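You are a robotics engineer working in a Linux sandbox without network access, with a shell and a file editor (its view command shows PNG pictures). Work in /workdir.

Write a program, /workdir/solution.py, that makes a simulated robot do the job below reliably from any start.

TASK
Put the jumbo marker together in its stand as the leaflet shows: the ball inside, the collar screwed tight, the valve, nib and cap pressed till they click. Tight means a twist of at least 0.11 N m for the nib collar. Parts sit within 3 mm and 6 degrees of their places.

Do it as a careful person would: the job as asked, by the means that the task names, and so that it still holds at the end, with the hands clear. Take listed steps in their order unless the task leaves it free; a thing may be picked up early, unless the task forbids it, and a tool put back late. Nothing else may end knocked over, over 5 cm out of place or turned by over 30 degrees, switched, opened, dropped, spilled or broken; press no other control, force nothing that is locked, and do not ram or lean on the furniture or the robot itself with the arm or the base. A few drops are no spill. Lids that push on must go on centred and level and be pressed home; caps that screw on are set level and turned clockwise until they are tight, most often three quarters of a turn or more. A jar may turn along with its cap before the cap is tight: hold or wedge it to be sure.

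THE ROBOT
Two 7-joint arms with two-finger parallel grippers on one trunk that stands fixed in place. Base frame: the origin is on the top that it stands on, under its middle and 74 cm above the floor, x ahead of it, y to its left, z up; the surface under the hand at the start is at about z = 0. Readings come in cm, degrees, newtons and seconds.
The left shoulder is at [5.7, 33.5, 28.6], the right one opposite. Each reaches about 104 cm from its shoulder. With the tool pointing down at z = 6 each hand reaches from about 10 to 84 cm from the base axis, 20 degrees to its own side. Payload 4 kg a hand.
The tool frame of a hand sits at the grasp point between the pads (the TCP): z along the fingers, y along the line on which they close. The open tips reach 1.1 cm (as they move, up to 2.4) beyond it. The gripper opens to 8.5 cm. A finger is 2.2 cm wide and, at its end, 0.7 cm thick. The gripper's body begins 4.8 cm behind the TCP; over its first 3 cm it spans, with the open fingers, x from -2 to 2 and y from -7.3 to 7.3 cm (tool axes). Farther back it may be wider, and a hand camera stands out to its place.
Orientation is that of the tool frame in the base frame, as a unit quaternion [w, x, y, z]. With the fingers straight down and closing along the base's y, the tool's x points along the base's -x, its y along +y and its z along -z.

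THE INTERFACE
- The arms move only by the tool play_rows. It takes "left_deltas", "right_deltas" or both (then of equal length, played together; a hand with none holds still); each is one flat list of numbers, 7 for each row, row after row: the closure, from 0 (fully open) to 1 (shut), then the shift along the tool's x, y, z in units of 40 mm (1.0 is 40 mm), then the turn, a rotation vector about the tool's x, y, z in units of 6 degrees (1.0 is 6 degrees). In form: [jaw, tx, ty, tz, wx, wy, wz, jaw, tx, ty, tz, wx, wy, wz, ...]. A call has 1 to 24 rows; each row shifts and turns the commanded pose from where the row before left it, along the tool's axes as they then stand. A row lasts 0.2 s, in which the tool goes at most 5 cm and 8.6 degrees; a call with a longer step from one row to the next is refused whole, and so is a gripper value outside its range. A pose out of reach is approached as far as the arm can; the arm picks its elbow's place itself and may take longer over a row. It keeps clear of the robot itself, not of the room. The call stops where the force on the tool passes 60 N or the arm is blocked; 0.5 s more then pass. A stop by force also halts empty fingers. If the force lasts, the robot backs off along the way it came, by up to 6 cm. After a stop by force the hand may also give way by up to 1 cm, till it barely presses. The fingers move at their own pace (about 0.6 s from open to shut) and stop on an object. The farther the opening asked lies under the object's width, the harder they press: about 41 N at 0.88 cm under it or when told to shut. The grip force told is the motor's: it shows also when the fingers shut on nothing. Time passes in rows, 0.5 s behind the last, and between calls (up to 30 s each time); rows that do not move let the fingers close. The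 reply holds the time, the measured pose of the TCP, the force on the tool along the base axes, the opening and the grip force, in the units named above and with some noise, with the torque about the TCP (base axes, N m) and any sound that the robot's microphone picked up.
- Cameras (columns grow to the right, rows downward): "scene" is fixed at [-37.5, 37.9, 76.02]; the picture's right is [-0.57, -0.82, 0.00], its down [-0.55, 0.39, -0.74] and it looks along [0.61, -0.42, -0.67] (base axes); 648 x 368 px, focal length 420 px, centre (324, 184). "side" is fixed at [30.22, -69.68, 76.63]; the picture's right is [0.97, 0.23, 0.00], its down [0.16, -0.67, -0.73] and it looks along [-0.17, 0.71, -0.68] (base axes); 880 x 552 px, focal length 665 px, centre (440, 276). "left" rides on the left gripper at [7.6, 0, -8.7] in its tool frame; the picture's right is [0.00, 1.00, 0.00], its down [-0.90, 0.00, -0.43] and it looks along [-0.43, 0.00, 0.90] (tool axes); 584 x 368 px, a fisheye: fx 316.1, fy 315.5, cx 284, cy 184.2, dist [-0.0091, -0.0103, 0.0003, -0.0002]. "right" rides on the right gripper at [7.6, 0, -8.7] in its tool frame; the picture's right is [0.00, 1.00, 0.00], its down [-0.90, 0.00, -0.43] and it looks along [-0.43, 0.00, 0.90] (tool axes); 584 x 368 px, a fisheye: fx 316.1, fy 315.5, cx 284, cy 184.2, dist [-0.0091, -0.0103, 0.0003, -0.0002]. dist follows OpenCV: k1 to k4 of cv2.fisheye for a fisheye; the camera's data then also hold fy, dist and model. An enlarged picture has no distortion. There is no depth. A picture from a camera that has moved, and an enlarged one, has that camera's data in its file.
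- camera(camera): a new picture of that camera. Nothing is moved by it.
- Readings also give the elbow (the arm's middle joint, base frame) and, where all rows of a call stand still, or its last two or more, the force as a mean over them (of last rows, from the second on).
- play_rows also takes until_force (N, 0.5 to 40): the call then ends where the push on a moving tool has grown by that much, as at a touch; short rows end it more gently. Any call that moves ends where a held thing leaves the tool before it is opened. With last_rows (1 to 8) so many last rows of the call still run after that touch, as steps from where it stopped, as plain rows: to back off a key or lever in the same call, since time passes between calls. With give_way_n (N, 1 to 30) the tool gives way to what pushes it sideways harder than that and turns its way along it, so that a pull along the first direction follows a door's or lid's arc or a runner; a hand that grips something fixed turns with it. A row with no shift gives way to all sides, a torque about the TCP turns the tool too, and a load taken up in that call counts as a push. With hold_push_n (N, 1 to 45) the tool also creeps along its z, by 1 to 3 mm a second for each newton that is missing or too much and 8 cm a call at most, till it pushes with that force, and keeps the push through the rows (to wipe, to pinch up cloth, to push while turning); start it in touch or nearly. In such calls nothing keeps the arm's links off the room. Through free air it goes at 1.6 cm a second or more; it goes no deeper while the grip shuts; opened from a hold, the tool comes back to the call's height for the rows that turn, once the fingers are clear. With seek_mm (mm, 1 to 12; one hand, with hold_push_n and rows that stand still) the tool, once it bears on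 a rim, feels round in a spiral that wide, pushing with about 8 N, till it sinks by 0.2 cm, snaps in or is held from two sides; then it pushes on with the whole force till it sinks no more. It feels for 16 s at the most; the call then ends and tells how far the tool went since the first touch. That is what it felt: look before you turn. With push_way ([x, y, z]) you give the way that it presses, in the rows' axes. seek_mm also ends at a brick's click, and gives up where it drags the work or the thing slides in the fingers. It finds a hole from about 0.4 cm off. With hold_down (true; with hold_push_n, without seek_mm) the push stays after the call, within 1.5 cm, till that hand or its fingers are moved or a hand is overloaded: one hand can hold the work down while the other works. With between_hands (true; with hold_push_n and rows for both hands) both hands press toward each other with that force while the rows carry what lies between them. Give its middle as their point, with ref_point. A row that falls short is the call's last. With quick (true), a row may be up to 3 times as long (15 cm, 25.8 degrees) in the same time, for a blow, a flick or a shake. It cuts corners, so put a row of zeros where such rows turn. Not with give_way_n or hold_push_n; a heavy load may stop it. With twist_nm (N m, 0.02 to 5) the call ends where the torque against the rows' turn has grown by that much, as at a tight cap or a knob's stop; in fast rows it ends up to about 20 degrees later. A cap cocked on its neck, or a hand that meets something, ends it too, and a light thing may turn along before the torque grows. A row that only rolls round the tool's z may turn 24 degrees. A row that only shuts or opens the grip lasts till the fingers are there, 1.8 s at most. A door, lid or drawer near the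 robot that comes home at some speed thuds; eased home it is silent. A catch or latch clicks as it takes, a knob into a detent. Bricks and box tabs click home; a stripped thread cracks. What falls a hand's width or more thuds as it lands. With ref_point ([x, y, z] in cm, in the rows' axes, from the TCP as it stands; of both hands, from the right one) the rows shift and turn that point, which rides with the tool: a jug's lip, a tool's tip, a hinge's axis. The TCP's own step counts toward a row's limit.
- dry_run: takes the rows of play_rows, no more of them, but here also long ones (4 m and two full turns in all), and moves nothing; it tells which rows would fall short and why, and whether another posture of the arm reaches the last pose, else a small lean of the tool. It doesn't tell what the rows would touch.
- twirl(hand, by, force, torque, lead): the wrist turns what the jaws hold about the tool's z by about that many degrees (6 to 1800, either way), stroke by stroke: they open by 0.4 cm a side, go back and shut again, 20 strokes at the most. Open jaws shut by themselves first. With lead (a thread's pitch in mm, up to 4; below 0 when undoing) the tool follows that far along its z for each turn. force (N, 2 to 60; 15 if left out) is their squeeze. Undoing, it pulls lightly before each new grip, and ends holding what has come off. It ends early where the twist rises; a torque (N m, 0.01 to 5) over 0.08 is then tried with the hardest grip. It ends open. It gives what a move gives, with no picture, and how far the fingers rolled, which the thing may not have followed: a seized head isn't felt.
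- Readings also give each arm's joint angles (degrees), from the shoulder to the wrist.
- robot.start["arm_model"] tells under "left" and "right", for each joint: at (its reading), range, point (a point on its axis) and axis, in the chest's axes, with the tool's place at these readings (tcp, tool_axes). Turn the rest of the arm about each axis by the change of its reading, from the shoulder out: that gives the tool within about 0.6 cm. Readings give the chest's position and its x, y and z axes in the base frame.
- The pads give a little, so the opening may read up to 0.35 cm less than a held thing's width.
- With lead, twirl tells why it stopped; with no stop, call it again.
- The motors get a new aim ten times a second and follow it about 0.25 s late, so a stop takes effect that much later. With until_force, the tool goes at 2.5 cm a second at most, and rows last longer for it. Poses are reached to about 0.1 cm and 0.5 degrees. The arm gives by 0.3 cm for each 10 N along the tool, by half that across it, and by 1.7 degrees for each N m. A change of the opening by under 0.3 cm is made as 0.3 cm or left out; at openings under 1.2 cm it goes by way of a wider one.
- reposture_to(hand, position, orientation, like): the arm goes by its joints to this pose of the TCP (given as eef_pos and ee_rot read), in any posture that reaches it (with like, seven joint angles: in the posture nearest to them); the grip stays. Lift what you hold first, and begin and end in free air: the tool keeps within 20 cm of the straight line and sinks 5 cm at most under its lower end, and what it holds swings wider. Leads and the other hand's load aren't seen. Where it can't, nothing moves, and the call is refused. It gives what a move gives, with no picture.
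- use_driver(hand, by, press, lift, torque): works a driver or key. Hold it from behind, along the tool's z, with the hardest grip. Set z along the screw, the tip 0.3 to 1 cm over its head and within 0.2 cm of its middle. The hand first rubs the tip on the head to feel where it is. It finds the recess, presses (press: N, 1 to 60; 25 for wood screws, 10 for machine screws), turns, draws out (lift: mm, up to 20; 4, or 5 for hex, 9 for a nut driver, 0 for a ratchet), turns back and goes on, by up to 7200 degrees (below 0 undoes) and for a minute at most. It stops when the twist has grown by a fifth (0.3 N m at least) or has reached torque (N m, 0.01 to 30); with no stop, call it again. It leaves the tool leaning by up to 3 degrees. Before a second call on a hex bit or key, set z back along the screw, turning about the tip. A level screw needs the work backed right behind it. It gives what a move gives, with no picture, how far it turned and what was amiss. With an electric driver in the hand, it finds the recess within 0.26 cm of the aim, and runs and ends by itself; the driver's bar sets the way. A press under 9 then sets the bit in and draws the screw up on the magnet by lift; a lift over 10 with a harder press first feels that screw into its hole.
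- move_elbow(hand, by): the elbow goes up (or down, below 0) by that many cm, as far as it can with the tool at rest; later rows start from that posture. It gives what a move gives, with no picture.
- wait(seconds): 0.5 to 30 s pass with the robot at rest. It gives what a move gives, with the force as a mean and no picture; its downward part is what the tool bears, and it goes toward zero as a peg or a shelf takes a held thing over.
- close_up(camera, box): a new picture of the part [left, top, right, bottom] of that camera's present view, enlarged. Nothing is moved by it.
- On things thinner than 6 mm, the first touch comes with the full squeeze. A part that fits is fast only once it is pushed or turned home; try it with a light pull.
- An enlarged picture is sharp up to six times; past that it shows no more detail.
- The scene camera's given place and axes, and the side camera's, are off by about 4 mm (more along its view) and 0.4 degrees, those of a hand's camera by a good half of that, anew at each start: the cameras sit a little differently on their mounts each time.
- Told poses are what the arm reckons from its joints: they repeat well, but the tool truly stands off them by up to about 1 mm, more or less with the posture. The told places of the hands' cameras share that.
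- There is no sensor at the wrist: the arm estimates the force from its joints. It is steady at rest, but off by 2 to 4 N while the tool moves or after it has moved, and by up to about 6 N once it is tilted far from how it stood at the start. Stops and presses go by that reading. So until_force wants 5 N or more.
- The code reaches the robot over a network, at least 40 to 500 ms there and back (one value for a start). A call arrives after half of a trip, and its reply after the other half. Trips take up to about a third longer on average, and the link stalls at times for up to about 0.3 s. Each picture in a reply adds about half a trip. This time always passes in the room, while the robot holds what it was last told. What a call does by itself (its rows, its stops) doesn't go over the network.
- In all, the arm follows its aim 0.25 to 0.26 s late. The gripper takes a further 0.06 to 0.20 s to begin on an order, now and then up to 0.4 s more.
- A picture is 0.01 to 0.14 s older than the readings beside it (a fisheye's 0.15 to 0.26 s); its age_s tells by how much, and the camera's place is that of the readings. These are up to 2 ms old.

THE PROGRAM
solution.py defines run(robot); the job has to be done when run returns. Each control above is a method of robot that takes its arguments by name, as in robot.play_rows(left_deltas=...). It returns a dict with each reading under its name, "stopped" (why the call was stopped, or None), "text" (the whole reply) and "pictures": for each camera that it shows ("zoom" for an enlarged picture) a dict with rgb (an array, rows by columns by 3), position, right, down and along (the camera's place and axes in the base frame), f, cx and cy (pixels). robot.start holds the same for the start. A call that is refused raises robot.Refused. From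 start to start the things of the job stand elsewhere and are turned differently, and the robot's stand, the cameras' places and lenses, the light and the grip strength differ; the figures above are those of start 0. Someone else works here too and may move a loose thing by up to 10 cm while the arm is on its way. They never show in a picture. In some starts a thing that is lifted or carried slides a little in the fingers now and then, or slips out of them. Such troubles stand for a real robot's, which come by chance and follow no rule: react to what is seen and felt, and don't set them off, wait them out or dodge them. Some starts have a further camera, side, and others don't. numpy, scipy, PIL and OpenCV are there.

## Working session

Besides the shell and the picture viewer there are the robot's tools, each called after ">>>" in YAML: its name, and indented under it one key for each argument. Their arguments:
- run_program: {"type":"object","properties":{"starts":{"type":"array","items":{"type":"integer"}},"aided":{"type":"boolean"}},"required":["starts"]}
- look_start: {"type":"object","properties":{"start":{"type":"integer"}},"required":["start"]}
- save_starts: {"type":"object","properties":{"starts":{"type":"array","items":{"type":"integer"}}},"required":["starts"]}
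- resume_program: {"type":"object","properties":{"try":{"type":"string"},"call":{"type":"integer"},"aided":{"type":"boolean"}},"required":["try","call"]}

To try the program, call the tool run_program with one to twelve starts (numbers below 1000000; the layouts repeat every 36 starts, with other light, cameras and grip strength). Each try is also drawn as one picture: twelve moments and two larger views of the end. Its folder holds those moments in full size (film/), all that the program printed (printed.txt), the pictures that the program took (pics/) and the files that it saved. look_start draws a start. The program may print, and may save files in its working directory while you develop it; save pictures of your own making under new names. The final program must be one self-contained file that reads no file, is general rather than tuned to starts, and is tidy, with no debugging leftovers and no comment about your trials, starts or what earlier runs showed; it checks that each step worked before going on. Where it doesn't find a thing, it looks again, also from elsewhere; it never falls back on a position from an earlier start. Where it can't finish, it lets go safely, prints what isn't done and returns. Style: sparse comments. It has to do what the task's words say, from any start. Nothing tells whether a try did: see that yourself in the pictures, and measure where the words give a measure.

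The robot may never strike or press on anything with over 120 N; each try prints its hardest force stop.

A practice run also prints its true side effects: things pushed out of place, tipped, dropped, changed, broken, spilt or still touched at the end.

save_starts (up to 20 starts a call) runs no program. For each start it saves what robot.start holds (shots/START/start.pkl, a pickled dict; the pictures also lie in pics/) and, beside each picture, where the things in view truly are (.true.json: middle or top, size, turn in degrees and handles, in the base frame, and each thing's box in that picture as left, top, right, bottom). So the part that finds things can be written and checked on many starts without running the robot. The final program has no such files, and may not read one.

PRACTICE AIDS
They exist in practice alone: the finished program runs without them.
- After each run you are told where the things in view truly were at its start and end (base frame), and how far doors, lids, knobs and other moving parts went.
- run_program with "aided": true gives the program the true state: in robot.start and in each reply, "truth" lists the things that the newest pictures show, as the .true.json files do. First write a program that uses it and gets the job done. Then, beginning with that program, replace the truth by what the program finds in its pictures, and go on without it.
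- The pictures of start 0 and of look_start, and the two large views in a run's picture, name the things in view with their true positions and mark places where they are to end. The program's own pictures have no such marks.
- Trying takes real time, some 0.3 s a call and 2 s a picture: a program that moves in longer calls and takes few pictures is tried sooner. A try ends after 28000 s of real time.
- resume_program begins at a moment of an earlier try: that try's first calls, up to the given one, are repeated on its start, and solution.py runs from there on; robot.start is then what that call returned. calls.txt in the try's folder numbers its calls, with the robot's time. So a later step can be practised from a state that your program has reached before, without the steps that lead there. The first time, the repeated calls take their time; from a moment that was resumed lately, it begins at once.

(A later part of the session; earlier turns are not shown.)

```bash
cd /workdir && sed -n 1,420p src/job.py
```

```text
# ---------------------------------------------------------------- getting about and seeing things

class Bench:
    """What is where, and how a hand gets to a pose or a view among it."""

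    def __init__(self, robot):
        self.cell = Cell(robot)
        self.room = Room([View(picture) for picture in robot.start["pictures"].values()])
        self.centre, self.top, self.built = self.room.origin, MOUTH, [BARREL_PART]
        self.loose, self.load, self.busy = {}, {hand: None for hand in HANDS}, set()
        self.whim = np.zeros((3, 3))

    def stand(self):
        found = Obstacles()
        found.cylinder(self.centre, self.centre + UP * 2.9, 4.15)
        found.cylinder(self.centre, self.centre + UP * 5.2, 2.3)
        return found

    def fixtures(self, without=(), margin=0.6):
        """All that stands or lies on the table."""
        found = Obstacles(self.room.furniture(margin), mast(), self.stand(),
                          *[part.obstacle(pose) for part, pose in self.loose.items() if part not in without])
        if BARREL_PART not in without:
            found.cylinder(self.centre, self.centre + UP * self.top, 1.45)
        return found

    def screens(self):
        """What may stand in a line of sight."""
        return Obstacles(self.fixtures(PARTS, -0.5), self.cell.columns())

    def space(self, hand, gap=None, without=(), more=(), alone=False):
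        cell, spheres = self.cell, []
        gap = cell.gap(hand) if gap is None else gap
        if self.load[hand]:
            part, held = self.load[hand]
            spheres = [part.spheres(held)]
        elif gap > 6 and not without:
            spheres = [[0, y, z, 1.9] for y in (-2.5, 0, 2.5) for z in (0.2, -2.5)]
        other = [] if alone else [cell.body(OTHER[hand])]
        obstacles = Obstacles(self.room.surfaces(), self.fixtures(without), cell.arms[OTHER[hand]].column(), *other, *more)
        return Space(cell.arms[hand], obstacles, np.vstack([hand_spheres(gap), *spheres]))

    def vary(self, by):
        """Favours some turns of the tool at random, so that a second attempt differs from the first."""
        self.whim = self.cell.rng.normal(0, 0.3 * min(by, 3), (3, 3))

    def reachable(self, hand, goals, room=0.5, more=(), count=4, gap=None):
        space = self.space(hand, gap, more=more, alone=OTHER[hand] not in self.busy)
        goals = [goal._replace(cost=goal.cost + (self.whim * goal.r).sum()) for goal in goals]
        return space.ranked(goals, self.cell.joints(hand), room, count)

    @contextmanager
    def staying(self, *hands):
        """These hands keep their places meanwhile."""
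        busy, self.busy = self.busy, self.busy | set(hands)
        try:
            yield
        finally:
            self.busy = busy

    def travel(self, hand, goals, room=0.5, more=()):
        """Takes a hand to the best of some goals; the other arm makes way unless it is busy."""
        cell, other = self.cell, OTHER[hand]
        for odd, goal in product((0.04, 2), self.reachable(hand, goals, room, more)[:5]):
            if other not in self.busy:
                with suppress(NoWay):
                    self.make_way(other, np.linspace(cell.joints(hand), goal.posture, 6))
            try:
                if self.space(hand).clearance(goal.posture[None])[0] > min(room, 0.3) and self.take_posture(hand, goal.posture, odd):
                    say('travel', hand, goal.p, goal.r[:, 2], np.degrees(goal.posture).round(), goal.cost)
                    return goal
            finally:
                self.check_load(hand)
        raise NoWay(f"the {hand} arm finds no way")

    def take_posture(self, hand, posture, odd):
        """Finds a way and goes it, carrying a load straight if it can; plans anew where the robot does otherwise."""
        cell, space, refused = self.cell, self.space(hand), []
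        leashes = (9, 18, 200) if self.load[hand] else (200,)
        while len(refused) < 3:
            paths = (space.route(cell.joints(hand), posture, cell.rng, leash, odd, refused) for leash in leashes)
            path = next(filter(None, paths), None)
            say('  route', hand, path and len(path), len(refused))
            if not path:
                break
            refused.append(cell.follow(hand, path))
            if refused[-1] is None:
                return True
        return False

    def make_way(self, hand, postures):
        """Parks a hand if it is near the other arm in any of these postures."""
        cell = self.cell
        bodies = Obstacles(*[cell.body(OTHER[hand], q, 3.0) for q in postures])
        shape = hand_spheres(cell.gap(hand))
        links, radii, spheres = cell.arms[hand].spheres(cell.joints(hand)[None], shape)
        if min(bodies.clearance(links[0], radii), bodies.clearance(spheres[0], shape[:, 3])) < 0:
            self.park(hand, bodies)

    def park(self, hand, shunned=Obstacles()):
        foot, goals = self.cell.arms[hand].foot, []
        for azimuth, reach, height in block_of(range(-20, 141, 20), (22, 32), (36, 50)):
            p = foot + heading(np.sign(foot[1]) * azimuth) * reach + UP * height
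            away = min(np.linalg.norm(flat(p) - self.centre), 40) + 2 * min(shunned.distance(p + UP * 10), 20)
            goals += [Goal(p, frame(-UP, heading(yaw)), -0.1 * away) for yaw in range(0, 360, 90)]
        with self.staying(*HANDS):
            self.travel(hand, goals, 2.0, [shunned])

    def check_load(self, hand):
        if self.load[hand] and self.cell.gap(hand) < self.load[hand][0].width - 0.55:
            part, self.load[hand] = self.load[hand][0], None
            raise Trouble(f"the {part.name} slipped out of the fingers")

    def nearer_hands(self, point):
        def awkward(hand):
            distance = np.linalg.norm(flat(point) - self.cell.arms[hand].foot)
            return distance + 8 * max(0, 13 - distance)
        return sorted(HANDS, key=awkward)

    def crown(self):
        """The highest piece of the marker that is wide enough to go by, and its pose."""
        part = [part for part in self.built if part not in (BALL_PART, NIB_PART)][-1]
        return part.showing, Pose(self.centre + UP * part.seat, UP)

    def find_marker(self, views):
        shape, crown = self.crown()
        stand = slid(views, STAND, Pose(self.centre + UP * BOARD_TOP, UP), lattice(*LEVEL, 12, 0.25))
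        stand = slid(views, STAND, stand, lattice(*LEVEL, 0.25, 0.05))
        crown = Pose(flat(stand.foot) + UP * crown.foot[2], UP)
        views = [self.cell.close_up(hand, shape.middle(crown), 5) for hand in HANDS]
        crown = fit(views, shape, slid(views, shape, crown, lattice(*LEVEL, 0.4)), tied(shape, crown, np.eye(3), [1, 1, 0.1], [0.2] * 3))
        say('marker', stand.foot, stand.score, crown.foot, crown.score, tru('barrel'))
        for v in views: snap('marker', v, [(shape, crown)])
        if stand.score < 0.25 and crown.score < 0.5:
            raise Trouble("the marker is not to be seen")
        self.centre = flat((crown if crown.score > 0.5 else stand).foot)

    def ball_near(self, views, near):
        pose = slid(views, GLINT, GLINT.posed(near + UP * 0.18, UP), lattice(*LEVEL, 0.8))
        pose = slid(views, GLINT, pose, lattice(*LEVEL, 0.12, 0.03))
        middle = GLINT.middle(pose)
        for v in views: snap('ball', v, [(GLINT, pose)])
        say('ball', middle, pose.score, [bool(sparkles(view, middle)) for view in views], tru('ball'))
        return BALL.posed(middle - UP * 0.18, UP, pose.score + 0.3 * any(sparkles(view, middle) for view in views))

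    def close_ups(self, views, point, radius):
        return [self.cell.close_up(hand, point, radius) for hand, view in views.items()
                if self.screens().passing(point, view.at) > 0.8 and view.shows(point, radius / 2)]

    def find_ball(self, views):
        """Looks for the ball in its dimple, then wherever a pale patch shows."""
        grid, things, found = self.room.grid(), Obstacles(self.screens(), self.fixtures(margin=-0.5)), []
        grid[..., 2] = self.room.ground(grid) + 0.7
        for view in views.values():
            rise = glints(view, grid)
            points = grid[rise > 0.25][np.argsort(-rise[rise > 0.25])]
            found += list(points[things.passing(points, view.at) > 0.2][:8])
        for near in self.room.place(DIMPLE), *(point - UP * 0.2 for point in found):
            close = self.close_ups(views, near, 3)
            if close and (pose := self.ball_near(close, near)).score > 0.77:
                return pose

    def find_part(self, part, views):
        """Looks for a loose part in both hands' views from above."""
        shape, screens, grid, tried = part.shape, self.screens(), self.room.grid(), []
        for view in views.values():
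            for spot in [spot for spot in spots(view, shape, grid)[:25] if screens.passing(spot, view.at) > 0][:6]:
                spot = spot + (view.at - spot) * (self.room.ground(spot) + shape.radius - spot[2]) / (view.at - spot)[2]
                tried.append(best_of(slid([view], shape, shape.posed(spot, axis), lattice(*LEVEL, 1.2, 0.2))
                                     for axis in [*map(heading, range(0, 360, 20)), UP, -UP]))
        seen = []
        for rough in sorted(tried, key=lambda pose: -pose.score):
            near = shape.middle(rough)
            if len(seen) < 3 and all(np.linalg.norm(near - spot) > 3 for spot in seen):
                seen.append(near)
                close = self.close_ups(views, near, 4.5)
                if close:
                    pose = locate(close, shape, near, 1.4)
                    say('survey', part.name, len(close), rough.score, shape.middle(pose), pose.axis, pose.score, tru(part.name))
                    for v in close: snap('s_' + part.name, v, [(shape, pose)])
                    if pose.score > 0.45:
                        return pose

    def overview(self, ahead, sides):
        """Both hands' pictures from high over the table."""
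        cell, placed = self.cell, []
        for hand in sorted(HANDS, key=lambda hand: -abs(self.room.local(cell.pose(hand)[0])[1])):
            if not self.load[hand]:
                cell.grip(hand, FULL_GAP)
            goals = [Goal(*viewpoint(self.room.place([ahead, sides[HANDS.index(hand)], 0]) + off, -UP, 42,
                                     heading(self.room.board[2] + a + b)), 0.03 * abs(b) + 0.4 * np.linalg.norm(off))
                     for a in (0, 180) for b in (0, -15, 15, -30, 30, -50, 50, 90) for off in block_of((0, -6, 6), (0, -6, 6), [0])]
            with self.staying(*placed), suppress(NoWay):
                self.travel(hand, goals)
                placed.append(hand)
        views = {hand: cell.look(hand) for hand in HANDS}
        for v in views.values(): snap('survey', v)
        return views

    def find_parts(self, parts, views):
        for part in reversed(parts):
            pose = self.find_ball(views) if part is BALL_PART else self.find_part(part, views)
            if pose:
                self.loose[part] = pose

    def survey(self, parts):
        """Looks the table over for the board, the marker and these loose parts."""
        views = self.overview(1, (14, -14))
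        self.room = Room(list(views.values()), self.room)
        say('room', self.room.board, self.room.score, self.room.leaflet, self.room.leaflet_score)
        self.find_marker(list(views.values()))
        self.find_parts(parts, views)

    def look_at(self, hand, point, ways, distance=21):
        """Takes a hand's camera to a view of a point; ways are directions of sight with their costs."""
        screens, goals = self.screens(), []
        for way, cost in ways:
            cost += 2 * max(0, 2 - screens.passing(point - way * 4, point - way * distance))
            goals += [Goal(*viewpoint(point, way, distance, back, lift), cost + 0.01 * abs(lift - 12))
                      for back in unit(np.cross(way, frame(way)[:, 0]) @ turns(way, np.radians(np.arange(0, 360, 45))))
                      for lift in (12, -12)]
        self.cell.grip(hand, FULL_GAP)
        self.travel(hand, goals, 1.0)

    def view_of(self, hand, part, radius):
        """A close view of a loose part, masked where other things may cover it."""
        middle, things = part.shape.middle(self.loose[part]), Obstacles(self.room.surfaces(), self.fixtures((part,), -0.5))
        view, points = self.cell.close_up(hand, middle, radius), middle + lattice(*LEVEL, 3.4, 0.2)
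        way = unit(view.at - middle)
        view.hide(points[things.passing(points + way * 0.4, points + way * 6) < 0, None] + lattice(*LEVEL, 0.1, 0.2))
        return view

    def inspect(self, hand, part):
        """Two close views across a lying part, which settle its pose and that of its neighbours."""
        near = {other: other.shape.middle(pose) for other, pose in self.loose.items()}
        near = {other: spot for other, spot in near.items() if np.linalg.norm(spot - near[part]) < 8 and other.piece}
        views, used = {other: [] for other in near}, []
        for _ in range(2):
            ways = [heading(a, -e) for e in (72, 60, 45) for a in range(0, 360, 15)] + [-UP]
            self.look_at(hand, near[part], [(way, 6 * abs(way @ self.loose[part].axis) + 3 * abs(way[2] + 0.95))
                                            for way in ways if all(angle_between(way, u) > 28 for u in used)])
            for other in near:
                views[other].append(self.view_of(hand, other, 3.8))
            used.append(near[part] - views[part][-1].at)
        for other in near.keys() - {part}:
            pose = self.loose[other]
            pose = fit(views[other], other.shape, pose, tied(other.shape, pose, np.eye(3), [0.3] * 3, [8] * 3))
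            if pose.score > 0.5:
                self.loose[other] = pose
        pose = locate(views[part], part.shape, near[part], 1.0)
        sure = way_round(views[part], part.shape, pose)
        say('inspect', part.name, part.shape.middle(pose), pose.axis, pose.score, sure, tru(part.name))
        for v in views[part]: snap('i_' + part.name, v, [(part.shape, pose)])
        if pose.score < 0.5 or sure < 0.15:
            raise Trouble(f"the {part.name} is not where it was")
        self.loose[part] = pose

    def side_view(self, hand, point, used, whim=0):
        """Takes a camera to a fresh view of the marker from the side, past the other hand and with the bare table behind."""
        cell, other = self.cell, OTHER[hand]
        ways = np.array([heading(a, -e) for e in (16, 24, 32) for a in range(0, 360, 12)])
        gripper = cell.gripper(other)
        before = gripper.passing(point - ways * 1.5, point - ways * 23)
        ground = point - ways * point[2] / ways[:, 2:]
        behind = Obstacles(gripper, self.room.furniture(), mast(), cell.columns()).passing(point + ways * 3, ground)
        behind[self.room.local(ground)[:, 0] < -27] = 0
        costs = 2.5 * np.maximum(0, 1.8 - before) + np.clip(0.7 * (3 - behind), 0, 2.5) + 2.5 * abs(ways[:, 2] + 0.43)
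        costs += cell.rng.uniform(0, whim, len(ways))
        for k, way in enumerate(used):
            alike = unit(ways * [1, 1, 0]) @ unit(flat(way))
            costs += 20 * (alike > 0.9) + (k == len(used) - 1) * 4 * alike ** 2
        with self.staying(other):
            self.look_at(hand, point, [(way, cost) for way, cost in zip(ways, costs) if cost < 12], 23)


# ---------------------------------------------------------------- the job

HOVER, BACK = 1.8, 4.5


class Job(Bench):

    def __init__(self, robot):
        super().__init__(robot)
        self.resting, self.mishaps, self.tried = None, 0, []
        self.setbacks = Trouble, robot.Refused, ValueError, cv2.error

    def over_marker(self, hand, part, held):
        """Goals at which a held part hangs upright over the marker, with room to go down and to let go."""
        space, goals = self.space(hand, part.width + 1.2, (BARREL_PART,), alone=True), []
        across = unit(self.cell.arms[OTHER[hand]].foot - self.cell.arms[hand].foot)
        for azimuth in range(0, 360, 12):
            p, r = upright(held, azimuth, self.centre + UP * (self.top + HOVER))
            low = p - UP * (self.top + HOVER - part.placed)
            onward = np.array([low, low - r[:, 2] * BACK])
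            room = space.hand_clearance(onward, r).min()
            if room > 0.8:
                goals.append(Goal(p, r, 2 * max(0, 0.4 - r[:, 2] @ across) + 0.5 * max(0, 3 - room), [(q, r) for q in onward]))
        return goals

    def approaches(self, hand, part, found, margin=0.12):
        """Goals from which the open fingers get to these grips; the note has the grip, the way back and the opening."""
        arm, surfaces, goals = self.cell.arms[hand], self.room.surfaces(), []
        things = Obstacles(self.fixtures((part,)), self.cell.arms[OTHER[hand]].column())
        everything = Obstacles(surfaces, things, part.obstacle(self.loose[part]))
        for width in {grip.note for grip in found}:
            left = [grip for grip in found if grip.note == width]
            for spare, price in ((0.0, None), (1.4, 0.0), (0.9, 0.4), (0.5, 1.2)):
                if not left:
                    break
                p, r, shape = np.array([g.p for g in left]), np.array([g.r for g in left]), hand_spheres(width + spare)
                room = Space(arm, things, shape).hand_clearance(p, r)
                free = (room > 0.12) & (Space(arm, surfaces, shape).hand_clearance(p, r) > margin)
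                if not spare:
                    left = [grip for grip, good in zip(left, free) if good]
                    continue
                cost = price + 4 * np.maximum(0, 0.6 - room) + sum(np.linalg.norm(p - old, axis=1) < 0.4 for old in self.tried)
                done = np.zeros(len(left), bool)
                for ways in (np.tile(UP, (len(left), 1)), -r[:, :, 2]):
                    k = np.flatnonzero(free & ~done)
                    for back in (BACK, 0.0, 0.7, 1.5, 2.5):
                        need = 0.65 if back == BACK else margin - 0.02
                        k = k[Space(arm, everything, shape).hand_clearance(p[k] + ways[k] * back, r[k]) > need]
                    done[k] = True
                    goals += [Goal(p[i] + ways[i] * BACK, r[i], left[i].cost + cost[i], [(p[i], r[i])],
                                   (left[i], ways[i], width + spare)) for i in k]
                left = [grip for grip, good in zip(left, done & (room > 0.6)) if not good]
        return goals

    def grip_goals(self, hand, part):
        """Approaches to a loose part after which this hand can also set it on the marker."""
        pose, later, goals = self.loose[part], {}, []
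        for goal in self.approaches(hand, part, ball_grips(pose) if part is BALL_PART else grips(part, pose)):
            held = pose.seen_from(goal.note[0].p, goal.r)
            kind = tuple(np.round(held.axis * 20))
            if kind not in later:
                best = self.space(hand, part.width, alone=True).ranked(
                    self.over_marker(hand, part, held), self.cell.joints(hand), count=1) if part.piece else [goal]
                later[kind] = 0.5 * best[0].cost if best else None
            if later[kind] is not None:
                goals.append(goal._replace(cost=goal.cost + later[kind]))
        return goals

    def pick(self, hand, part, goals):
        cell, shape, planned = self.cell, part.shape, self.loose[part]
        cell.grip(hand, goals[0].note[2])
        grip, way, gap = self.travel(hand, goals).note
        self.tried.append(grip.p)
        cell.grip(hand, gap)
        say('grip', part.name, hand, grip.p, 'axis in tool', grip.r.T @ planned.axis, 'z', grip.r[:, 2], 'way', way, gap, grip.cost)
        if part is BALL_PART:
            seen = self.ball_near([cell.close_up(hand, shape.middle(planned), 2.5)], shape.middle(planned))
        else:
            seen = glance(self.view_of(hand, part, shape.length / 2 + 2), shape, planned, 0.8, 10)
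        if seen.score < (0.4 if part.piece else 0.6) or np.linalg.norm(seen.foot - planned.foot) > 0.7:
            raise Trouble(f"the {part.name} is not where it was")
        turn = swing(planned.axis, seen.axis)
        p, r = seen.foot + turn @ (grip.p - planned.foot), turn @ grip.r
        cell.shift(hand, p + way * 3, r)
        cell.shift(hand, p, r, step=0.15, until_force=8)
        if np.linalg.norm(cell.pose(hand)[0] - p) < 0.35 and max(0.65, grip.note - 0.7) < cell.grip(hand, 0) < grip.note + 0.25:
            held = seen.seen_from(*cell.pose(hand))
            if part.piece and abs(held.axis[1]) < 0.5:
                held = Pose(held.foot * [1, 0, 1], held.axis * [1, 0, 1])
            self.load[hand] = part, held
            del self.loose[part]
        else:
            cell.grip(hand, gap)
        cell.shift(hand, p + way * BACK, r, step=0.7)
        if not self.load[hand]:
            raise Trouble(f"the fingers missed the {part.name}")
        self.check_load(hand)

    def options(self, part, goals_of):
        """The hands that can get at a part, each with its best goals; the better hand comes first."""
        found = [(hand, self.reachable(hand, goals_of(hand, part), -1, gap=part.width + 1.4)) for hand in HANDS]
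        say('options', part.name, [(h, [round(float(g.cost), 1) for g in goals[:2]]) for h, goals in found])
        return sorted([(hand, goals[:8]) for hand, goals in found if goals], key=lambda option: option[1][0].cost)

    def take(self, part, goals_of):
        """Picks a part up, if a hand can; tells which hand."""
        for hand, goals in self.options(part, goals_of):
            with suppress(NoWay):
                self.pick(hand, part, goals)
                return hand

    def lay_down(self, hand):
        """Lays the held part flat on a free spot of the board."""
        cell, (part, held), goals = self.cell, self.load[hand], []
        shape, things = part.shape, Obstacles(self.fixtures(), cell.columns())
        spots = self.room.place(block_of(range(-3, 13, 3), [*range(-19, 9, 3)], [BOARD_TOP]))
        room = np.minimum(things.distance(spots + UP * 2), 8)
        hand_room = Space(cell.arms[hand], self.room.surfaces(), hand_spheres(cell.gap(hand)))
        for k in np.argsort(0.1 * np.linalg.norm(spots - self.centre, axis=1) - room)[:4]:
            for azimuth, roll in product(range(0, 360, 30), (0, -15, 15, -30, 30)):
                pose = shape.posed(spots[k], heading(azimuth, shape.rest))
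                pose.foot[2] += BOARD_TOP - np.vstack(shape.placed(pose.foot, pose.axis))[:, 2].min()
                r = spin(pose.axis, roll) @ frame(pose.axis, -UP) @ frame(held.axis, [1e-3, 0, 1]).T
                p = pose.foot - r @ held.foot
                goals.append(Goal(p + UP * BACK, r, 8 - room[k] + 5 * max(0, 0.1 - hand_room.hand_clearance(p, r)), [(p, r)], pose))
        goal = self.travel(hand, goals)
        cell.shift(hand, goal.p - UP * (BACK - 1.2))
        cell.shift(hand, goal.p - UP * (BACK + 0.1), step=0.1, until_force=8)
        self.load[hand], self.loose[part] = None, goal.note
        cell.grip(hand, cell.gap(hand) + 1.2)
        cell.shift(hand, goal.p)

    def clear(self, part):
        """Lays a part that cannot be gripped as it lies elsewhere, or else a neighbour that is in the way."""
        def distance(other):
            return np.linalg.norm(other.shape.middle(self.loose[other]) - part.shape.middle(self.loose[part]))

        near = sorted([other for other in self.loose if other.piece and distance(other) < 6], key=distance)
        for margin, other in product((0.12, 0.0, -0.12), near):
            found = rough_grips(other, self.loose[other])
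            hand = self.take(other, lambda hand, _: self.approaches(hand, other, found, margin))
            if hand:
                return self.lay_down(hand)
```

```bash
cd /workdir && sed -n 420,763p src/job.py; cat src/x_drop.py
```

```text
                return self.lay_down(hand)
        raise Trouble(f"the {part.name} cannot be reached")

    def fetch(self, part):
        """Picks a loose part up so that it can go on the marker; tells with which hand."""
        if part not in self.loose:
            raise Trouble(f"the {part.name} is not to be seen")
        for _ in range(3):
            if part is not BALL_PART:
                self.inspect(self.nearer_hands(self.loose[part].foot)[0], part)
            hand = self.take(part, self.grip_goals)
            if hand:
                return hand
            self.clear(part)
        raise Trouble(f"the {part.name} cannot be gripped")

    def align(self, hand, height):
        """Brings the held part upright over the marker, with its lower end at this height."""
        cell, foot = self.cell, self.centre + UP * height
        for _ in range(3):
            now, (p, r) = self.load[hand][1].moved(*cell.pose(hand)), cell.aim[hand]
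            if np.linalg.norm(flat(now.foot - foot)) < 0.04 and abs(now.foot[2] - height) < 0.15 and now.axis[2] > 0.99995:
                break
            turn = swing(now.axis, UP)
            cell.shift(hand, foot + turn @ (p - now.foot), turn @ r, step=0.5)
            self.check_load(hand)

    def crown_view(self, hand, point, covered):
        """A close view of the marker's top, and the point at which it shows the crown's upper end."""
        shape, pose = self.crown()
        view = self.cell.close_up(hand, point, 6)
        hidden = view.hidden.copy()
        view.hide(covered, 0.25)
        ways = frame(pose.foot - view.at, UP)
        seen = slid([view], shape, pose, lattice(0.4 * ways[:, 0], ways[:, 1], 1.2))
        seen = fit([view], shape, seen, tied(shape, pose, ways, [3, 3, 0.02], [0.1, 0.1, 0.3]), 0.16)
        say('  crown', seen.foot - pose.foot, seen.score)
        snap('crown', view, [(shape, seen)])
        view.hidden = hidden
        return (view, seen.at(shape.length)) if seen.score > 0.35 else None

    def anchored(self, view, spot):
        """The view, shifted so that it shows the crown just where it is taken to be."""
        shape, pose = self.crown()
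        top, view = pose.at(shape.length), copy(view)
        view.at = top - unit(spot - view.at) * np.linalg.norm(top - view.at)
        return view

    def sight(self, hand, whim):
        """The other hand's camera measures how the held part hangs against the marker."""
        cell, other, (part, held) = self.cell, OTHER[hand], self.load[hand]
        point, used, found = self.centre + UP * (self.top + 0.8), [], []
        for attempt in range(4):
            self.side_view(other, point, used, whim)
            self.check_load(hand)
            p, r = cell.pose(hand)
            used.append(point - cell.pose(other)[0] - cell.pose(other)[1] @ LENS)
            shape, guess = part.gripped(r), held.moved(p, r)
            found += filter(None, [self.crown_view(other, point, shape.placed(guess.foot, guess.axis))])
            pairs = [(a, found[-1]) for a in found[:-1] if 35 < angle_between(flat(a[0].at - point), flat(found[-1][0].at - point)) < 145]
            for pair in pairs[::-1]:
                crown, pose = self.crown()
                self.centre = flat(crossing([(view.at, spot) for view, spot in pair], pose.at(crown.length), (2, 2, 0.1)))
                views, pads = [self.anchored(*seen) for seen in pair], p + r[:, 2] * 1.8
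                slipped = [Pose(guess.foot - pads, guess.axis, -0.003 * abs(a)).moved(pads, spin(r[:, 1], a)) for a in range(-48, 49, 8)]
                poses = [refined(views, shape, guess, r[:, 1]), likeliest(views, shape, slipped, 1.4, r[:, 1])]
                for pose in poses:
                    pose.score += 0.12 * (np.linalg.norm(pose.foot - guess.foot) < 0.3 and angle_between(pose.axis, guess.axis) < 3.5)
                pose = best_of(poses)
                say('sight', pose.foot - guess.foot, angle_between(pose.axis, guess.axis), pose.score, 'centre', self.centre, tru('barrel'), tru(part.name))
                for v in views: snap('sight', v, [(shape, pose), self.crown()])
                if pose.score > 0.7 - 0.05 * min(attempt + self.mishaps, 5):
                    self.load[hand] = part, pose.seen_from(p, r)
                    return pose
        raise Trouble(f"the {part.name} and the marker are not to be seen together")

    def lined_up(self, hand):
        """A last look from where the other hand is: has nothing shifted?"""
        (part, held), (p, r) = self.load[hand], self.cell.pose(hand)
        shape, pose = part.gripped(r), held.moved(p, r)
        seen = self.crown_view(OTHER[hand], self.centre + UP * self.top, shape.placed(pose.foot, pose.axis))
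        if not seen:
            return False
        view = self.anchored(*seen)
        springs = tied(shape, pose, frame(pose.foot - view.at), [1, 1, 0.02], [1, 1, 10])
        now = best_of(fit([view], shape, pose, springs, reach) for reach in (0.16, 0.8))
        say('lined up', now.foot - pose.foot, angle_between(now.axis, pose.axis), now.score)
        snap('lined', view, [(shape, now)])
        return now.score > 0.35 and np.linalg.norm(now.foot - pose.foot) < 0.22 and angle_between(now.axis, pose.axis) < 4.5

    def insert(self, hand):
        cell, part = self.cell, self.load[hand][0]
        for attempt in range(4):
            self.travel(hand, self.over_marker(hand, *self.load[hand]))
            pose = self.sight(hand, 2 * (attempt + self.mishaps))
            if angle_between(pose.axis, UP) > 12:
                continue
            self.align(hand, self.top + 1.0)
            if not self.lined_up(hand):
                continue
            (p, r), held = cell.aim[hand], self.load[hand][1]
            cell.shift(hand, p - UP * (self.top + 1.15 - part.placed), step=0.1, until_force=8)
            height = held.moved(*cell.pose(hand)).foot[2]
            say('lowered', part.name, height, part.placed, tru(part.name))
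            if height < part.caught:
                self.load[hand], self.resting, self.top = None, part, max(height, part.placed) + part.shape.length
                cell.grip(hand, part.width + 1.2)
                cell.shift(hand, cell.aim[hand][0] - r[:, 2] * BACK, step=1)
                return
            cell.shift(hand, p + UP * 0.8, step=0.5)
            self.check_load(hand)
        raise Trouble(f"the {part.name} does not go in")

    def on_marker(self, part, hand=None):
        """Is the part on the marker, or the ball in it? A hand that is named already has it in view."""
        cell, shape, used = self.cell, part.showing, []
        pose = Pose(self.centre + UP * part.placed, UP)
        point, ready, hand = shape.middle(pose), hand, hand or self.nearer_hands(self.centre)[0]
        if part is BALL_PART:
            self.look_at(hand, self.centre + UP * MOUTH, [(-UP, 0)], 19)
            view = cell.close_up(hand, point, 2.5)
            seen = slid([view], BALL, pose, lattice(*LEVEL, 0.7))
            say('inside', seen.foot - pose.foot, seen.score, tru('ball'))
            snap('inside', view, [(BALL, seen)])
            return seen.score > 0.6
        for attempt in range(3):
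            if attempt or not ready:
                self.side_view(hand, point, used)
            view = cell.close_up(hand, point, 5)
            used.append(point - view.at)
            seen = slid([view], shape, pose, block_of(*[np.arange(-0.4, 0.5, 0.2)] * 2, np.arange(-1, 1.3, 0.1)))
            seen = fit([view], shape, seen, tied(shape, seen, frame(used[-1]), [1, 1, 0.02], [1, 1, 10]))
            say('witness', seen.foot - pose.foot, angle_between(seen.axis, UP), seen.score)
            snap('witness', view, [(shape, seen)])
            if seen.score > 0.5 and angle_between(seen.axis, UP) < 12:
                return True
        return False

    def from_above(self, height, lowest):
        p = self.centre + UP * height
        return [Goal(p, r, 0.0, [(self.centre + UP * lowest, r)]) for r in (frame(-UP, heading(a)) for a in range(0, 360, 30))]

    def press(self, part):
        """Pushes the part home with shut fingers, a little harder each time, till it clicks."""
        cell, hand, tip = self.cell, self.nearer_hands(self.centre)[0], tip_reach(0)
        home = part.seat + part.shape.length
        cell.grip(hand, 0)
        self.travel(hand, self.from_above(self.top + tip + 3, home + tip))
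        (over, r), force = cell.aim[hand], 0.0
        cell.shift(hand, over - UP * 2.4, still=3)
        idle = cell.force(hand)[2]
        while "snap" not in cell.heard and force < 50 and cell.pose(hand)[0][2] - tip > home - 0.6:
            drift = flat(self.centre - cell.pose(hand)[0])
            if cell.shift(hand, cell.aim[hand][0] - UP * (0.22 if force < 35 else 0.12) + 0.7 * drift, still=2):
                break
            force = cell.force(hand)[2] - idle
        height = cell.pose(hand)[0][2] - tip
        say('pressed', part.name, force, height, home, cell.heard, tru(part.name))
        cell.shift(hand, over, r)
        if "snap" not in cell.heard and not (force >= 50 and height < home + 0.1):
            raise Trouble(f"the {part.name} does not click")

    def barrel_grips(self, hand, more):
        """Goals from which a hand gets hold of the barrel from the side."""
        space, goals = self.space(hand, 5.5, (BARREL_PART,), more, alone=True), []
        for azimuth, pitch, height, side in product(range(0, 360, 10), (0, 12, 24, 36), (8.2, 9.4), (1, -1)):
            r = frame(-heading(azimuth, pitch), UP * side)
            p = self.centre + UP * height - r[:, 2] * 1.1
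            room = space.hand_clearance(p - np.outer([0, 3, 6], r[:, 2]), r).min()
            if room > 0.5:
                goals.append(Goal(p - r[:, 2] * 6, r, 0.02 * pitch + 0.5 * max(0, 2 - room), [(p, r)]))
        return goals

    def hold_barrel(self, hand, more):
        cell = self.cell
        cell.grip(hand, 5.5)
        p, r = self.travel(hand, self.barrel_grips(hand, more), more=more[1:]).onward[0]
        pose = Pose(self.centre + UP * (self.top - COLLAR.length), UP)
        view = cell.close_up(hand, pose.foot, 4.5)
        seen = slid([view], COLLAR, pose, lattice(r[:, 1], UP, 0.9, 0.06))
        seen = fit([view], COLLAR, seen, tied(COLLAR, seen, frame(pose.foot - view.at), [1, 1, 0.02], [0.2] * 3))
        say('barrel', seen.foot - pose.foot, seen.score)
        snap('hold', view, [(COLLAR, seen)])
        if seen.score > 0.3:
            aside = r[:, 1] * (r[:, 1] @ (seen.foot - pose.foot))
            p, self.centre = p + aside, self.centre + aside
        if cell.shift(hand, p, step=0.4, until_force=10) or abs(cell.grip(hand, 0) - BARREL_PART.width) > 0.35:
            self.leave_barrel(hand)
            raise Trouble("the fingers missed the barrel")

    def leave_barrel(self, hand):
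        self.cell.grip(hand, 5.5)
        p, r = self.cell.aim[hand]
        self.cell.shift(hand, p - r[:, 2] * 6)

    def collar_below(self, hand):
        """The collar as a hand over it sees it from two sides; the errors of its camera cancel."""
        cell, views = self.cell, []
        guess = Pose(self.centre + UP * (self.top - COLLAR.length), UP)
        for attempt in range(2):
            if attempt:
                q = cell.joints(hand)
                q[6] -= math.copysign(math.radians(170), q[6])
                cell.follow(hand, [q])
            views.append(cell.close_up(hand, COLLAR.middle(guess), 4))
        pose = best_of(slid(views, COLLAR, Pose(guess.foot + UP * dz, UP), lattice(*LEVEL, 0.8)) for dz in np.arange(-1, 1.1, 0.25))
        pose = fit(views, COLLAR, pose, tied(COLLAR, pose, np.eye(3), [1, 1, 1], [0.2, 0.2, 0.2]))
        say('collar below', pose.foot, pose.score, self.centre, tru('collar'))
        for v in views: snap('below', v, [(COLLAR, pose)])
        return pose if pose.score > 0.3 else guess

    def twirl(self, hand, holder):
        cell, tip, rolled = self.cell, tip_reach(2.8), 0
        sideways = cell.pose(holder)[1][:, 1]
        goals = self.from_above(self.top + tip + 3, COLLAR_PART.seat + tip)
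        self.travel(hand, [goal._replace(cost=2 - 2 * abs(goal.r[:, 0] @ sideways)) for goal in goals])
        before = self.collar_below(hand)
        self.centre = flat(before.foot)
        cell.shift(hand, self.centre + UP * cell.aim[hand][0][2])
        stopped = cell.shift(hand, self.centre + UP * (self.top - COLLAR.length + 0.5 + tip), step=0.3, until_force=10)
        while not stopped and rolled < 1800:
            stopped = cell.call("twirl", hand=hand, by=600, force=15, torque=0.2, lead=3)
            rolled += cell.reading["fingers rolled"]
            cell.aim[hand], cell.closure[hand] = cell.pose(hand), 1 - cell.gap(hand) / FULL_GAP
        cell.shift(hand, self.centre + UP * (self.top + tip + 3))
        after = self.collar_below(hand)
        say('twirled', rolled, stopped, before.foot, after.foot, tru('collar'))
        if "torque" not in (stopped or "") or after.foot[2] > COLLAR_PART.seat + 0.45:
            raise Trouble("the collar is not tight")

    def screw(self):
        """One hand holds the barrel while the other turns the collar down till the twist rises."""
        cell, tip, plans = self.cell, tip_reach(2.8), []
        swept = sweep(self.centre + UP * (COLLAR_PART.seat + 0.4 + tip), 4.2)
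        for hand in HANDS:
            for goal in self.reachable(hand, self.from_above(self.top + tip + 3, COLLAR_PART.seat + tip), count=1)[:1]:
                more = swept, cell.body(hand, goal.posture)
                for hold in self.reachable(OTHER[hand], self.barrel_grips(OTHER[hand], more[:1]), more=more[1:], count=1)[:1]:
                    plans.append((goal.cost + hold.cost, hand, more))
        say('screw plans', [p[:2] for p in plans])
        if not plans:
            raise Trouble("the barrel cannot be held")
        _, hand, more = min(plans)
        cell.grip(hand, 4.2)
        self.hold_barrel(OTHER[hand], more)
        try:
            with self.staying(OTHER[hand]):
                self.twirl(hand, OTHER[hand])
        finally:
            self.leave_barrel(OTHER[hand])

    def ball_in_hand(self, hand):
        """Where the ball sits along the pads, which it mirrors as a dark patch."""
        (p, r), depth = self.cell.pose(hand), BALL.middle(self.load[hand][1])[2]
        view, along = self.cell.close_up(hand, p + r[:, 2] * depth, 2), np.arange(-1.2, 1.21, 0.05)
        view.hidden[:] = 0
        points = p + block_of(along, (-0.42, -0.36, 0.36, 0.42), [depth]) @ r.T
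        dark = view.sample("dark", view.project(points)).reshape(len(along), -1).mean(1)
        weight = np.nan_to_num(np.clip(dark - np.nanmax(dark) + 1.5, 0, 1))
        ball = BALL.posed(p + r @ [along @ weight / weight.sum(), 0, depth], UP)
        say('ball in hand', BALL.middle(ball.seen_from(p, r)), BALL.middle(self.load[hand][1]), BALL.middle(ball), tru('ball'))
        snap('inhand', view, [(BALL, ball)])
        return ball.seen_from(p, r)

    def drop_ball(self, hand):
        cell = self.cell
        self.travel(hand, self.from_above(MOUTH + tip_reach(1.2) + 4, MOUTH + tip_reach(1.2)))
        shape, pose = self.crown()
        barrel = glance(cell.close_up(hand, shape.middle(pose), 5.2), shape, pose, 1.2)
        if barrel.score < 0.3:
            raise Trouble("the marker is not where it was")
        self.centre = flat(barrel.foot)
        self.load[hand] = BALL_PART, self.ball_in_hand(hand)
        self.align(hand, MOUTH + 1.0)
        cell.shift(hand, cell.aim[hand][0] - UP * 1.0, step=0.15, until_force=8)
        self.check_load(hand)
        say('drop', self.load[hand][1].moved(*cell.pose(hand)).foot, tru('ball'), tru('barrel'))
        self.load[hand], self.resting = None, BALL_PART
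        cell.grip(hand, 2.4)
        cell.shift(hand, cell.aim[hand][0] + UP * BACK)

    def holder(self):
        return next((hand for hand in HANDS if self.load[hand]), None)

    def take_stock(self, part):
        """Finds out anew where things are: the part may be in a hand, on the table or on the marker."""
        if self.holder() and part.piece and self.mishaps > 1:
            self.lay_down(self.holder())
        expected = self.resting is part
        self.loose.pop(part, None)
        self.survey(PARTS[PARTS.index(part) + bool(self.holder()):])
        if self.holder():
            return
        if (expected or part not in self.loose) and self.on_marker(part):
            self.loose.pop(part, None)
            self.resting, self.top = part, max(self.top, part.placed + part.shape.length)
            return
        self.resting, self.top = None, max(done.seat + done.shape.length for done in self.built)
        for ahead, sides in ((14, (14, -14)), (-12, (24, -4)), (-12, (4, -24)), (8, (38, -38)), (-14, (44, -44))):
            if part not in self.loose:
                self.find_parts([part], self.overview(ahead, sides))

    def add(self, part):
        if self.resting is not part:
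            hand = self.holder() or self.fetch(part)
            self.drop_ball(hand) if part is BALL_PART else self.insert(hand)
            if not self.on_marker(part, hand if part is BALL_PART else OTHER[hand]):
                raise Trouble(f"the {part.name} is not in its place")
        if part is not BALL_PART:
            self.screw() if part is COLLAR_PART else self.press(part)
            self.top = part.seat + part.shape.length
        self.built.append(part)

    def assemble(self):
        for part in PARTS:
            self.cell.heard, self.mishaps = "", 0
            while part not in self.built:
                try:
                    self.vary(self.mishaps)
                    if self.mishaps or part not in self.loose:
                        self.take_stock(part)
                    self.add(part)
                except self.setbacks as trouble:
                    print(f"Mishap: {trouble}.")
                    say('TROUBLE', trouble if isinstance(trouble, Trouble) else traceback.format_exc())
                    self.mishaps += 1
                    if self.mishaps == 6:
                        return

    def withdraw(self):
        if self.holder():
            with suppress(*self.setbacks):
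                self.lay_down(self.holder())
        for hand in HANDS:
            with suppress(*self.setbacks):
                self.park(hand)


def run(robot):
    job = Job(robot)
    job.assemble()
    job.withdraw()
    missing = [part.name for part in PARTS if part not in job.built]
    print("Not done: " + ", ".join(missing) if missing else "The marker is put together.")


# dev only: lets go of parts in mid-air to exercise the recovery
plain_hop, plain_init = Cell.hop, Job.__init__
STRESS = {}
def stress_init(self, robot):
    plain_init(self, robot)
    rng = np.random.default_rng(int(abs(sum(robot.start['left_eef_pos']) * 1000 + robot.start['pictures']['scene']['rgb'].sum())))
    STRESS.update(job=self, rng=rng, left={NIB_PART, CAP_PART, [VALVE_PART, COLLAR_PART, None][rng.integers(3)]})
def stress_hop(self, hand, goal, halvings=2):
    done = plain_hop(self, hand, goal, halvings)
    job = STRESS['job']; holder = job.holder()
    if holder and job.load[holder][0] in STRESS['left'] and (holder != hand or STRESS['rng'].random() < 0.4):
        STRESS['left'].discard(job.load[holder][0])
        say('LET GO', job.load[holder][0].name, self.pose(holder)[0])
        self.grip(holder, self.gap(holder) + 1.0); self.play(holder, [[self.closure[holder]] + [0] * 6] * 3); self.grip(holder, 0)
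        job.check_load(holder)
    return done
Cell.hop, Job.__init__ = stress_hop, stress_init
```

```bash
cd /workdir && for s in 263 277 278; do echo == $s; cat runs/032_start$s/printed.txt | cut -c1-200; ls runs/032_start$s | head -3; ls runs/032_start$s | wc -l; done
```

```text
== 263
Mishap: the valve slipped out of the fingers.
Mishap: the valve slipped out of the fingers.
Mishap: the nib slipped out of the fingers.
Mishap: the nib is not where it was.
Mishap: the nib is not where it was.
Mishap: the nib is not where it was.
Mishap: the nib is not where it was.
Mishap: the nib is not where it was.
Not done: nib, cap
calls.txt
film
film.png
137
== 277
Mishap: the collar slipped out of the fingers.
Mishap: the nib slipped out of the fingers.
Mishap: the cap slipped out of the fingers.
Mishap: the cap is not where it was.
Mishap: the cap is not to be seen.
Mishap: the cap is not to be seen.
Mishap: the cap is not where it was.
Mishap: the cap is not to be seen.
Not done: cap
calls.txt
film
film.png
195
== 278
Mishap: the collar slipped out of the fingers.
Mishap: the nib slipped out of the fingers.
Mishap: the nib is not to be seen.
Mishap: the nib is not where it was.
Mishap: the nib is not to be seen.
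Mishap: the nib is not to be seen.
Mishap: the nib is not to be seen.
Not done: nib, cap
calls.txt
film
film.png
180
```

```bash
cd /workdir && for s in 263 277; do echo == $s; grep -v -E '^  #|^travel|^  route|^  crown' runs/032_start$s/log.txt | cut -c1-220 | tail -32; done
```

```text
== 263
TROUBLE the nib slipped out of the fingers
room [21.13  4.68 -0.5 ] 0.77 [43.94 12.88  1.59] 0.58
marker [21.11  4.73  1.2 ] 0.53 [21.06  4.8  11.88] 0.73 ('barrel', [21.0, 4.8, 7.4], 'tilt', 0)
survey cap 2 0.86 [24.74 -4.63  2.62] [ 0.44  0.9  -0.01] 0.98 ('cap', [24.8, -4.6, 2.6], 'tilt', 90)
survey nib 2 0.6 [17.69 18.14  3.01] [ 1.   -0.01 -0.01] 0.46 ('nib', [21.0, 4.8, 16.2], 'tilt', 0)
inspect nib [17.7  17.73  3.  ] [ 1.   -0.01  0.  ] 0.41 0.13 ('nib', [21.0, 4.8, 16.2], 'tilt', 0)
TROUBLE the nib is not where it was
room [21.13  4.68 -0.5 ] 0.76 [43.94 12.88  1.59] 0.58
marker [21.11  4.7   1.2 ] 0.53 [21.06  4.79 11.87] 0.72 ('barrel', [21.0, 4.8, 7.4], 'tilt', 0)
survey cap 2 0.86 [24.74 -4.65  2.62] [ 0.44  0.9  -0.01] 0.97 ('cap', [24.8, -4.6, 2.6], 'tilt', 90)
survey nib 2 0.6 [17.69 18.15  3.  ] [ 1.   -0.01 -0.01] 0.46 ('nib', [21.0, 4.8, 16.2], 'tilt', 0)
inspect nib [17.72 18.13  3.  ] [ 1.   -0.01  0.  ] 0.43 0.16 ('nib', [21.0, 4.8, 16.2], 'tilt', 0)
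TROUBLE the nib is not where it was
room [21.13  4.68 -0.5 ] 0.75 [43.94 12.88  1.59] 0.58
marker [21.11  4.69  1.2 ] 0.51 [21.05  4.77 11.87] 0.73 ('barrel', [21.0, 4.8, 7.4], 'tilt', 0)
survey cap 2 0.86 [24.73 -4.66  2.62] [ 0.44  0.9  -0.01] 0.97 ('cap', [24.8, -4.6, 2.6], 'tilt', 90)
survey nib 2 0.62 [17.68 18.12  3.  ] [ 1.   -0.01 -0.  ] 0.45 ('nib', [21.0, 4.8, 16.2], 'tilt', 0)
inspect nib [17.85 18.29  4.85] [ 1.   -0.01 -0.  ] 0.41 0.09 ('nib', [21.0, 4.8, 16.2], 'tilt', 0)
TROUBLE the nib is not where it was
room [21.13  4.68 -0.5 ] 0.77 [44.01 12.48  1.73] 0.63
marker [21.1   4.77  1.2 ] 0.53 [21.05  4.81 11.78] 0.73 ('barrel', [21.0, 4.8, 7.4], 'tilt', 0)
survey cap 2 0.85 [24.79 -4.7   2.62] [ 0.44  0.9  -0.01] 0.97 ('cap', [24.8, -4.6, 2.6], 'tilt', 90)
survey nib 2 0.61 [17.64 18.25  2.36] [ 1.   -0.01 -0.  ] 0.45 ('nib', [21.0, 4.8, 16.2], 'tilt', 0)
inspect nib [17.53 18.35  1.86] [ 1.    0.   -0.05] 0.28 0.08 ('nib', [21.0, 4.8, 16.2], 'tilt', 0)
TROUBLE the nib is not where it was
room [21.13  4.79 -0.5 ] 0.77 [43.94 12.43  1.73] 0.62
marker [21.1   4.76  1.2 ] 0.5 [21.05  4.81 11.78] 0.75 ('barrel', [21.0, 4.8, 7.4], 'tilt', 0)
survey cap 2 0.85 [24.79 -4.69  2.62] [ 0.44  0.9  -0.01] 0.97 ('cap', [24.8, -4.6, 2.6], 'tilt', 90)
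survey nib 2 0.61 [17.63 18.26  2.34] [ 1.   -0.01 -0.  ] 0.46 ('nib', [21.0, 4.8, 16.2], 'tilt', 0)
inspect nib [17.84 18.32  4.72] [ 1.   -0.01  0.01] 0.43 0.1 ('nib', [21.0, 4.8, 16.2], 'tilt', 0)
TROUBLE the nib is not where it was
calls 371 real 1158 cpu 46
== 277
survey cap 2 0.52 [17.91 17.47  7.29] [-0.98  0.07 -0.17] 0.25 ('cap', [18.8, 7.4, 18.4], 'tilt', 42)
witness [-0.17  0.41 -0.55] 0.39 0.18
witness [ 0.56 -0.31 -1.29] 0.57 0.21
witness [0.14 0.11 0.95] 3.52 0.15
survey cap 1 0.52 [29.25 29.47  2.22] [ 0.91  0.37 -0.18] 0.3 ('cap', [18.8, 7.4, 18.4], 'tilt', 42)
#506 reposture_to REFUSED it found no way there; nothing moved
#508 reposture_to REFUSED it found no way there; nothing moved
#510 reposture_to REFUSED it found no way there; nothing moved
TROUBLE the cap is not to be seen
room [19.01  5.8  -4.4 ] 0.77 [40.15  9.27 -6.27] 0.57
marker [18.97  5.79  1.2 ] 0.38 [18.94  5.79 11.95] 0.43 ('barrel', [19.0, 5.7, 7.4], 'tilt', 0)
survey cap 2 0.52 [17.63 17.5   5.76] [ 0.16 -0.96 -0.22] 0.14 ('cap', [18.8, 7.4, 18.4], 'tilt', 42)
witness [-0.42 -0.24 -0.25] 1.46 0.18
witness [ 0.57 -0.22 -1.34] 0.77 0.2
witness [-0.14  0.33 -0.52] 0.02 0.13
survey cap 1 0.51 [29.9  31.17  0.88] [ 0.98 -0.02  0.18] 0.49 ('cap', [18.8, 7.4, 18.4], 'tilt', 42)
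inspect cap [29.73 31.95  0.43] [0.17 0.98 0.06] 0.04 0.01 ('cap', [18.8, 7.4, 18.4], 'tilt', 42)
TROUBLE the cap is not where it was
room [19.18  5.69 -4.4 ] 0.77 [40.15  9.27 -6.27] 0.57
marker [19.17  5.69  1.2 ] 0.42 [19.07  5.67 11.77] 0.43 ('barrel', [19.0, 5.7, 7.4], 'tilt', 0)
survey cap 2 0.53 [17.71 17.45  5.54] [ 0.04 -0.03 -1.  ] 0.2 ('cap', [18.8, 7.4, 18.4], 'tilt', 42)
witness [-0.23  0.29 -0.34] 3.25 0.14
witness [ 0.26  0.19 -0.44] 3.24 0.1
witness [-0.42  0.36 -0.51] 0.62 0.18
survey cap 1 0.61 [11.54 20.86  1.41] [-0.86  0.08  0.5 ] 0.15 ('cap', [18.8, 7.4, 18.4], 'tilt', 42)
survey cap 2 0.57 [27.89 26.69  3.25] [-0.93  0.18 -0.32] 0.16 ('cap', [18.8, 7.4, 18.4], 'tilt', 42)
survey cap 1 0.55 [13.51 38.63  1.4 ] [ 1.   -0.01 -0.  ] 0.03 ('cap', [18.8, 7.4, 18.4], 'tilt', 42)
#640 reposture_to REFUSED it found no way there; nothing moved
#642 reposture_to REFUSED it found no way there; nothing moved
#644 reposture_to REFUSED it found no way there; nothing moved
TROUBLE the cap is not to be seen
calls 651 real 1622 cpu 70
```

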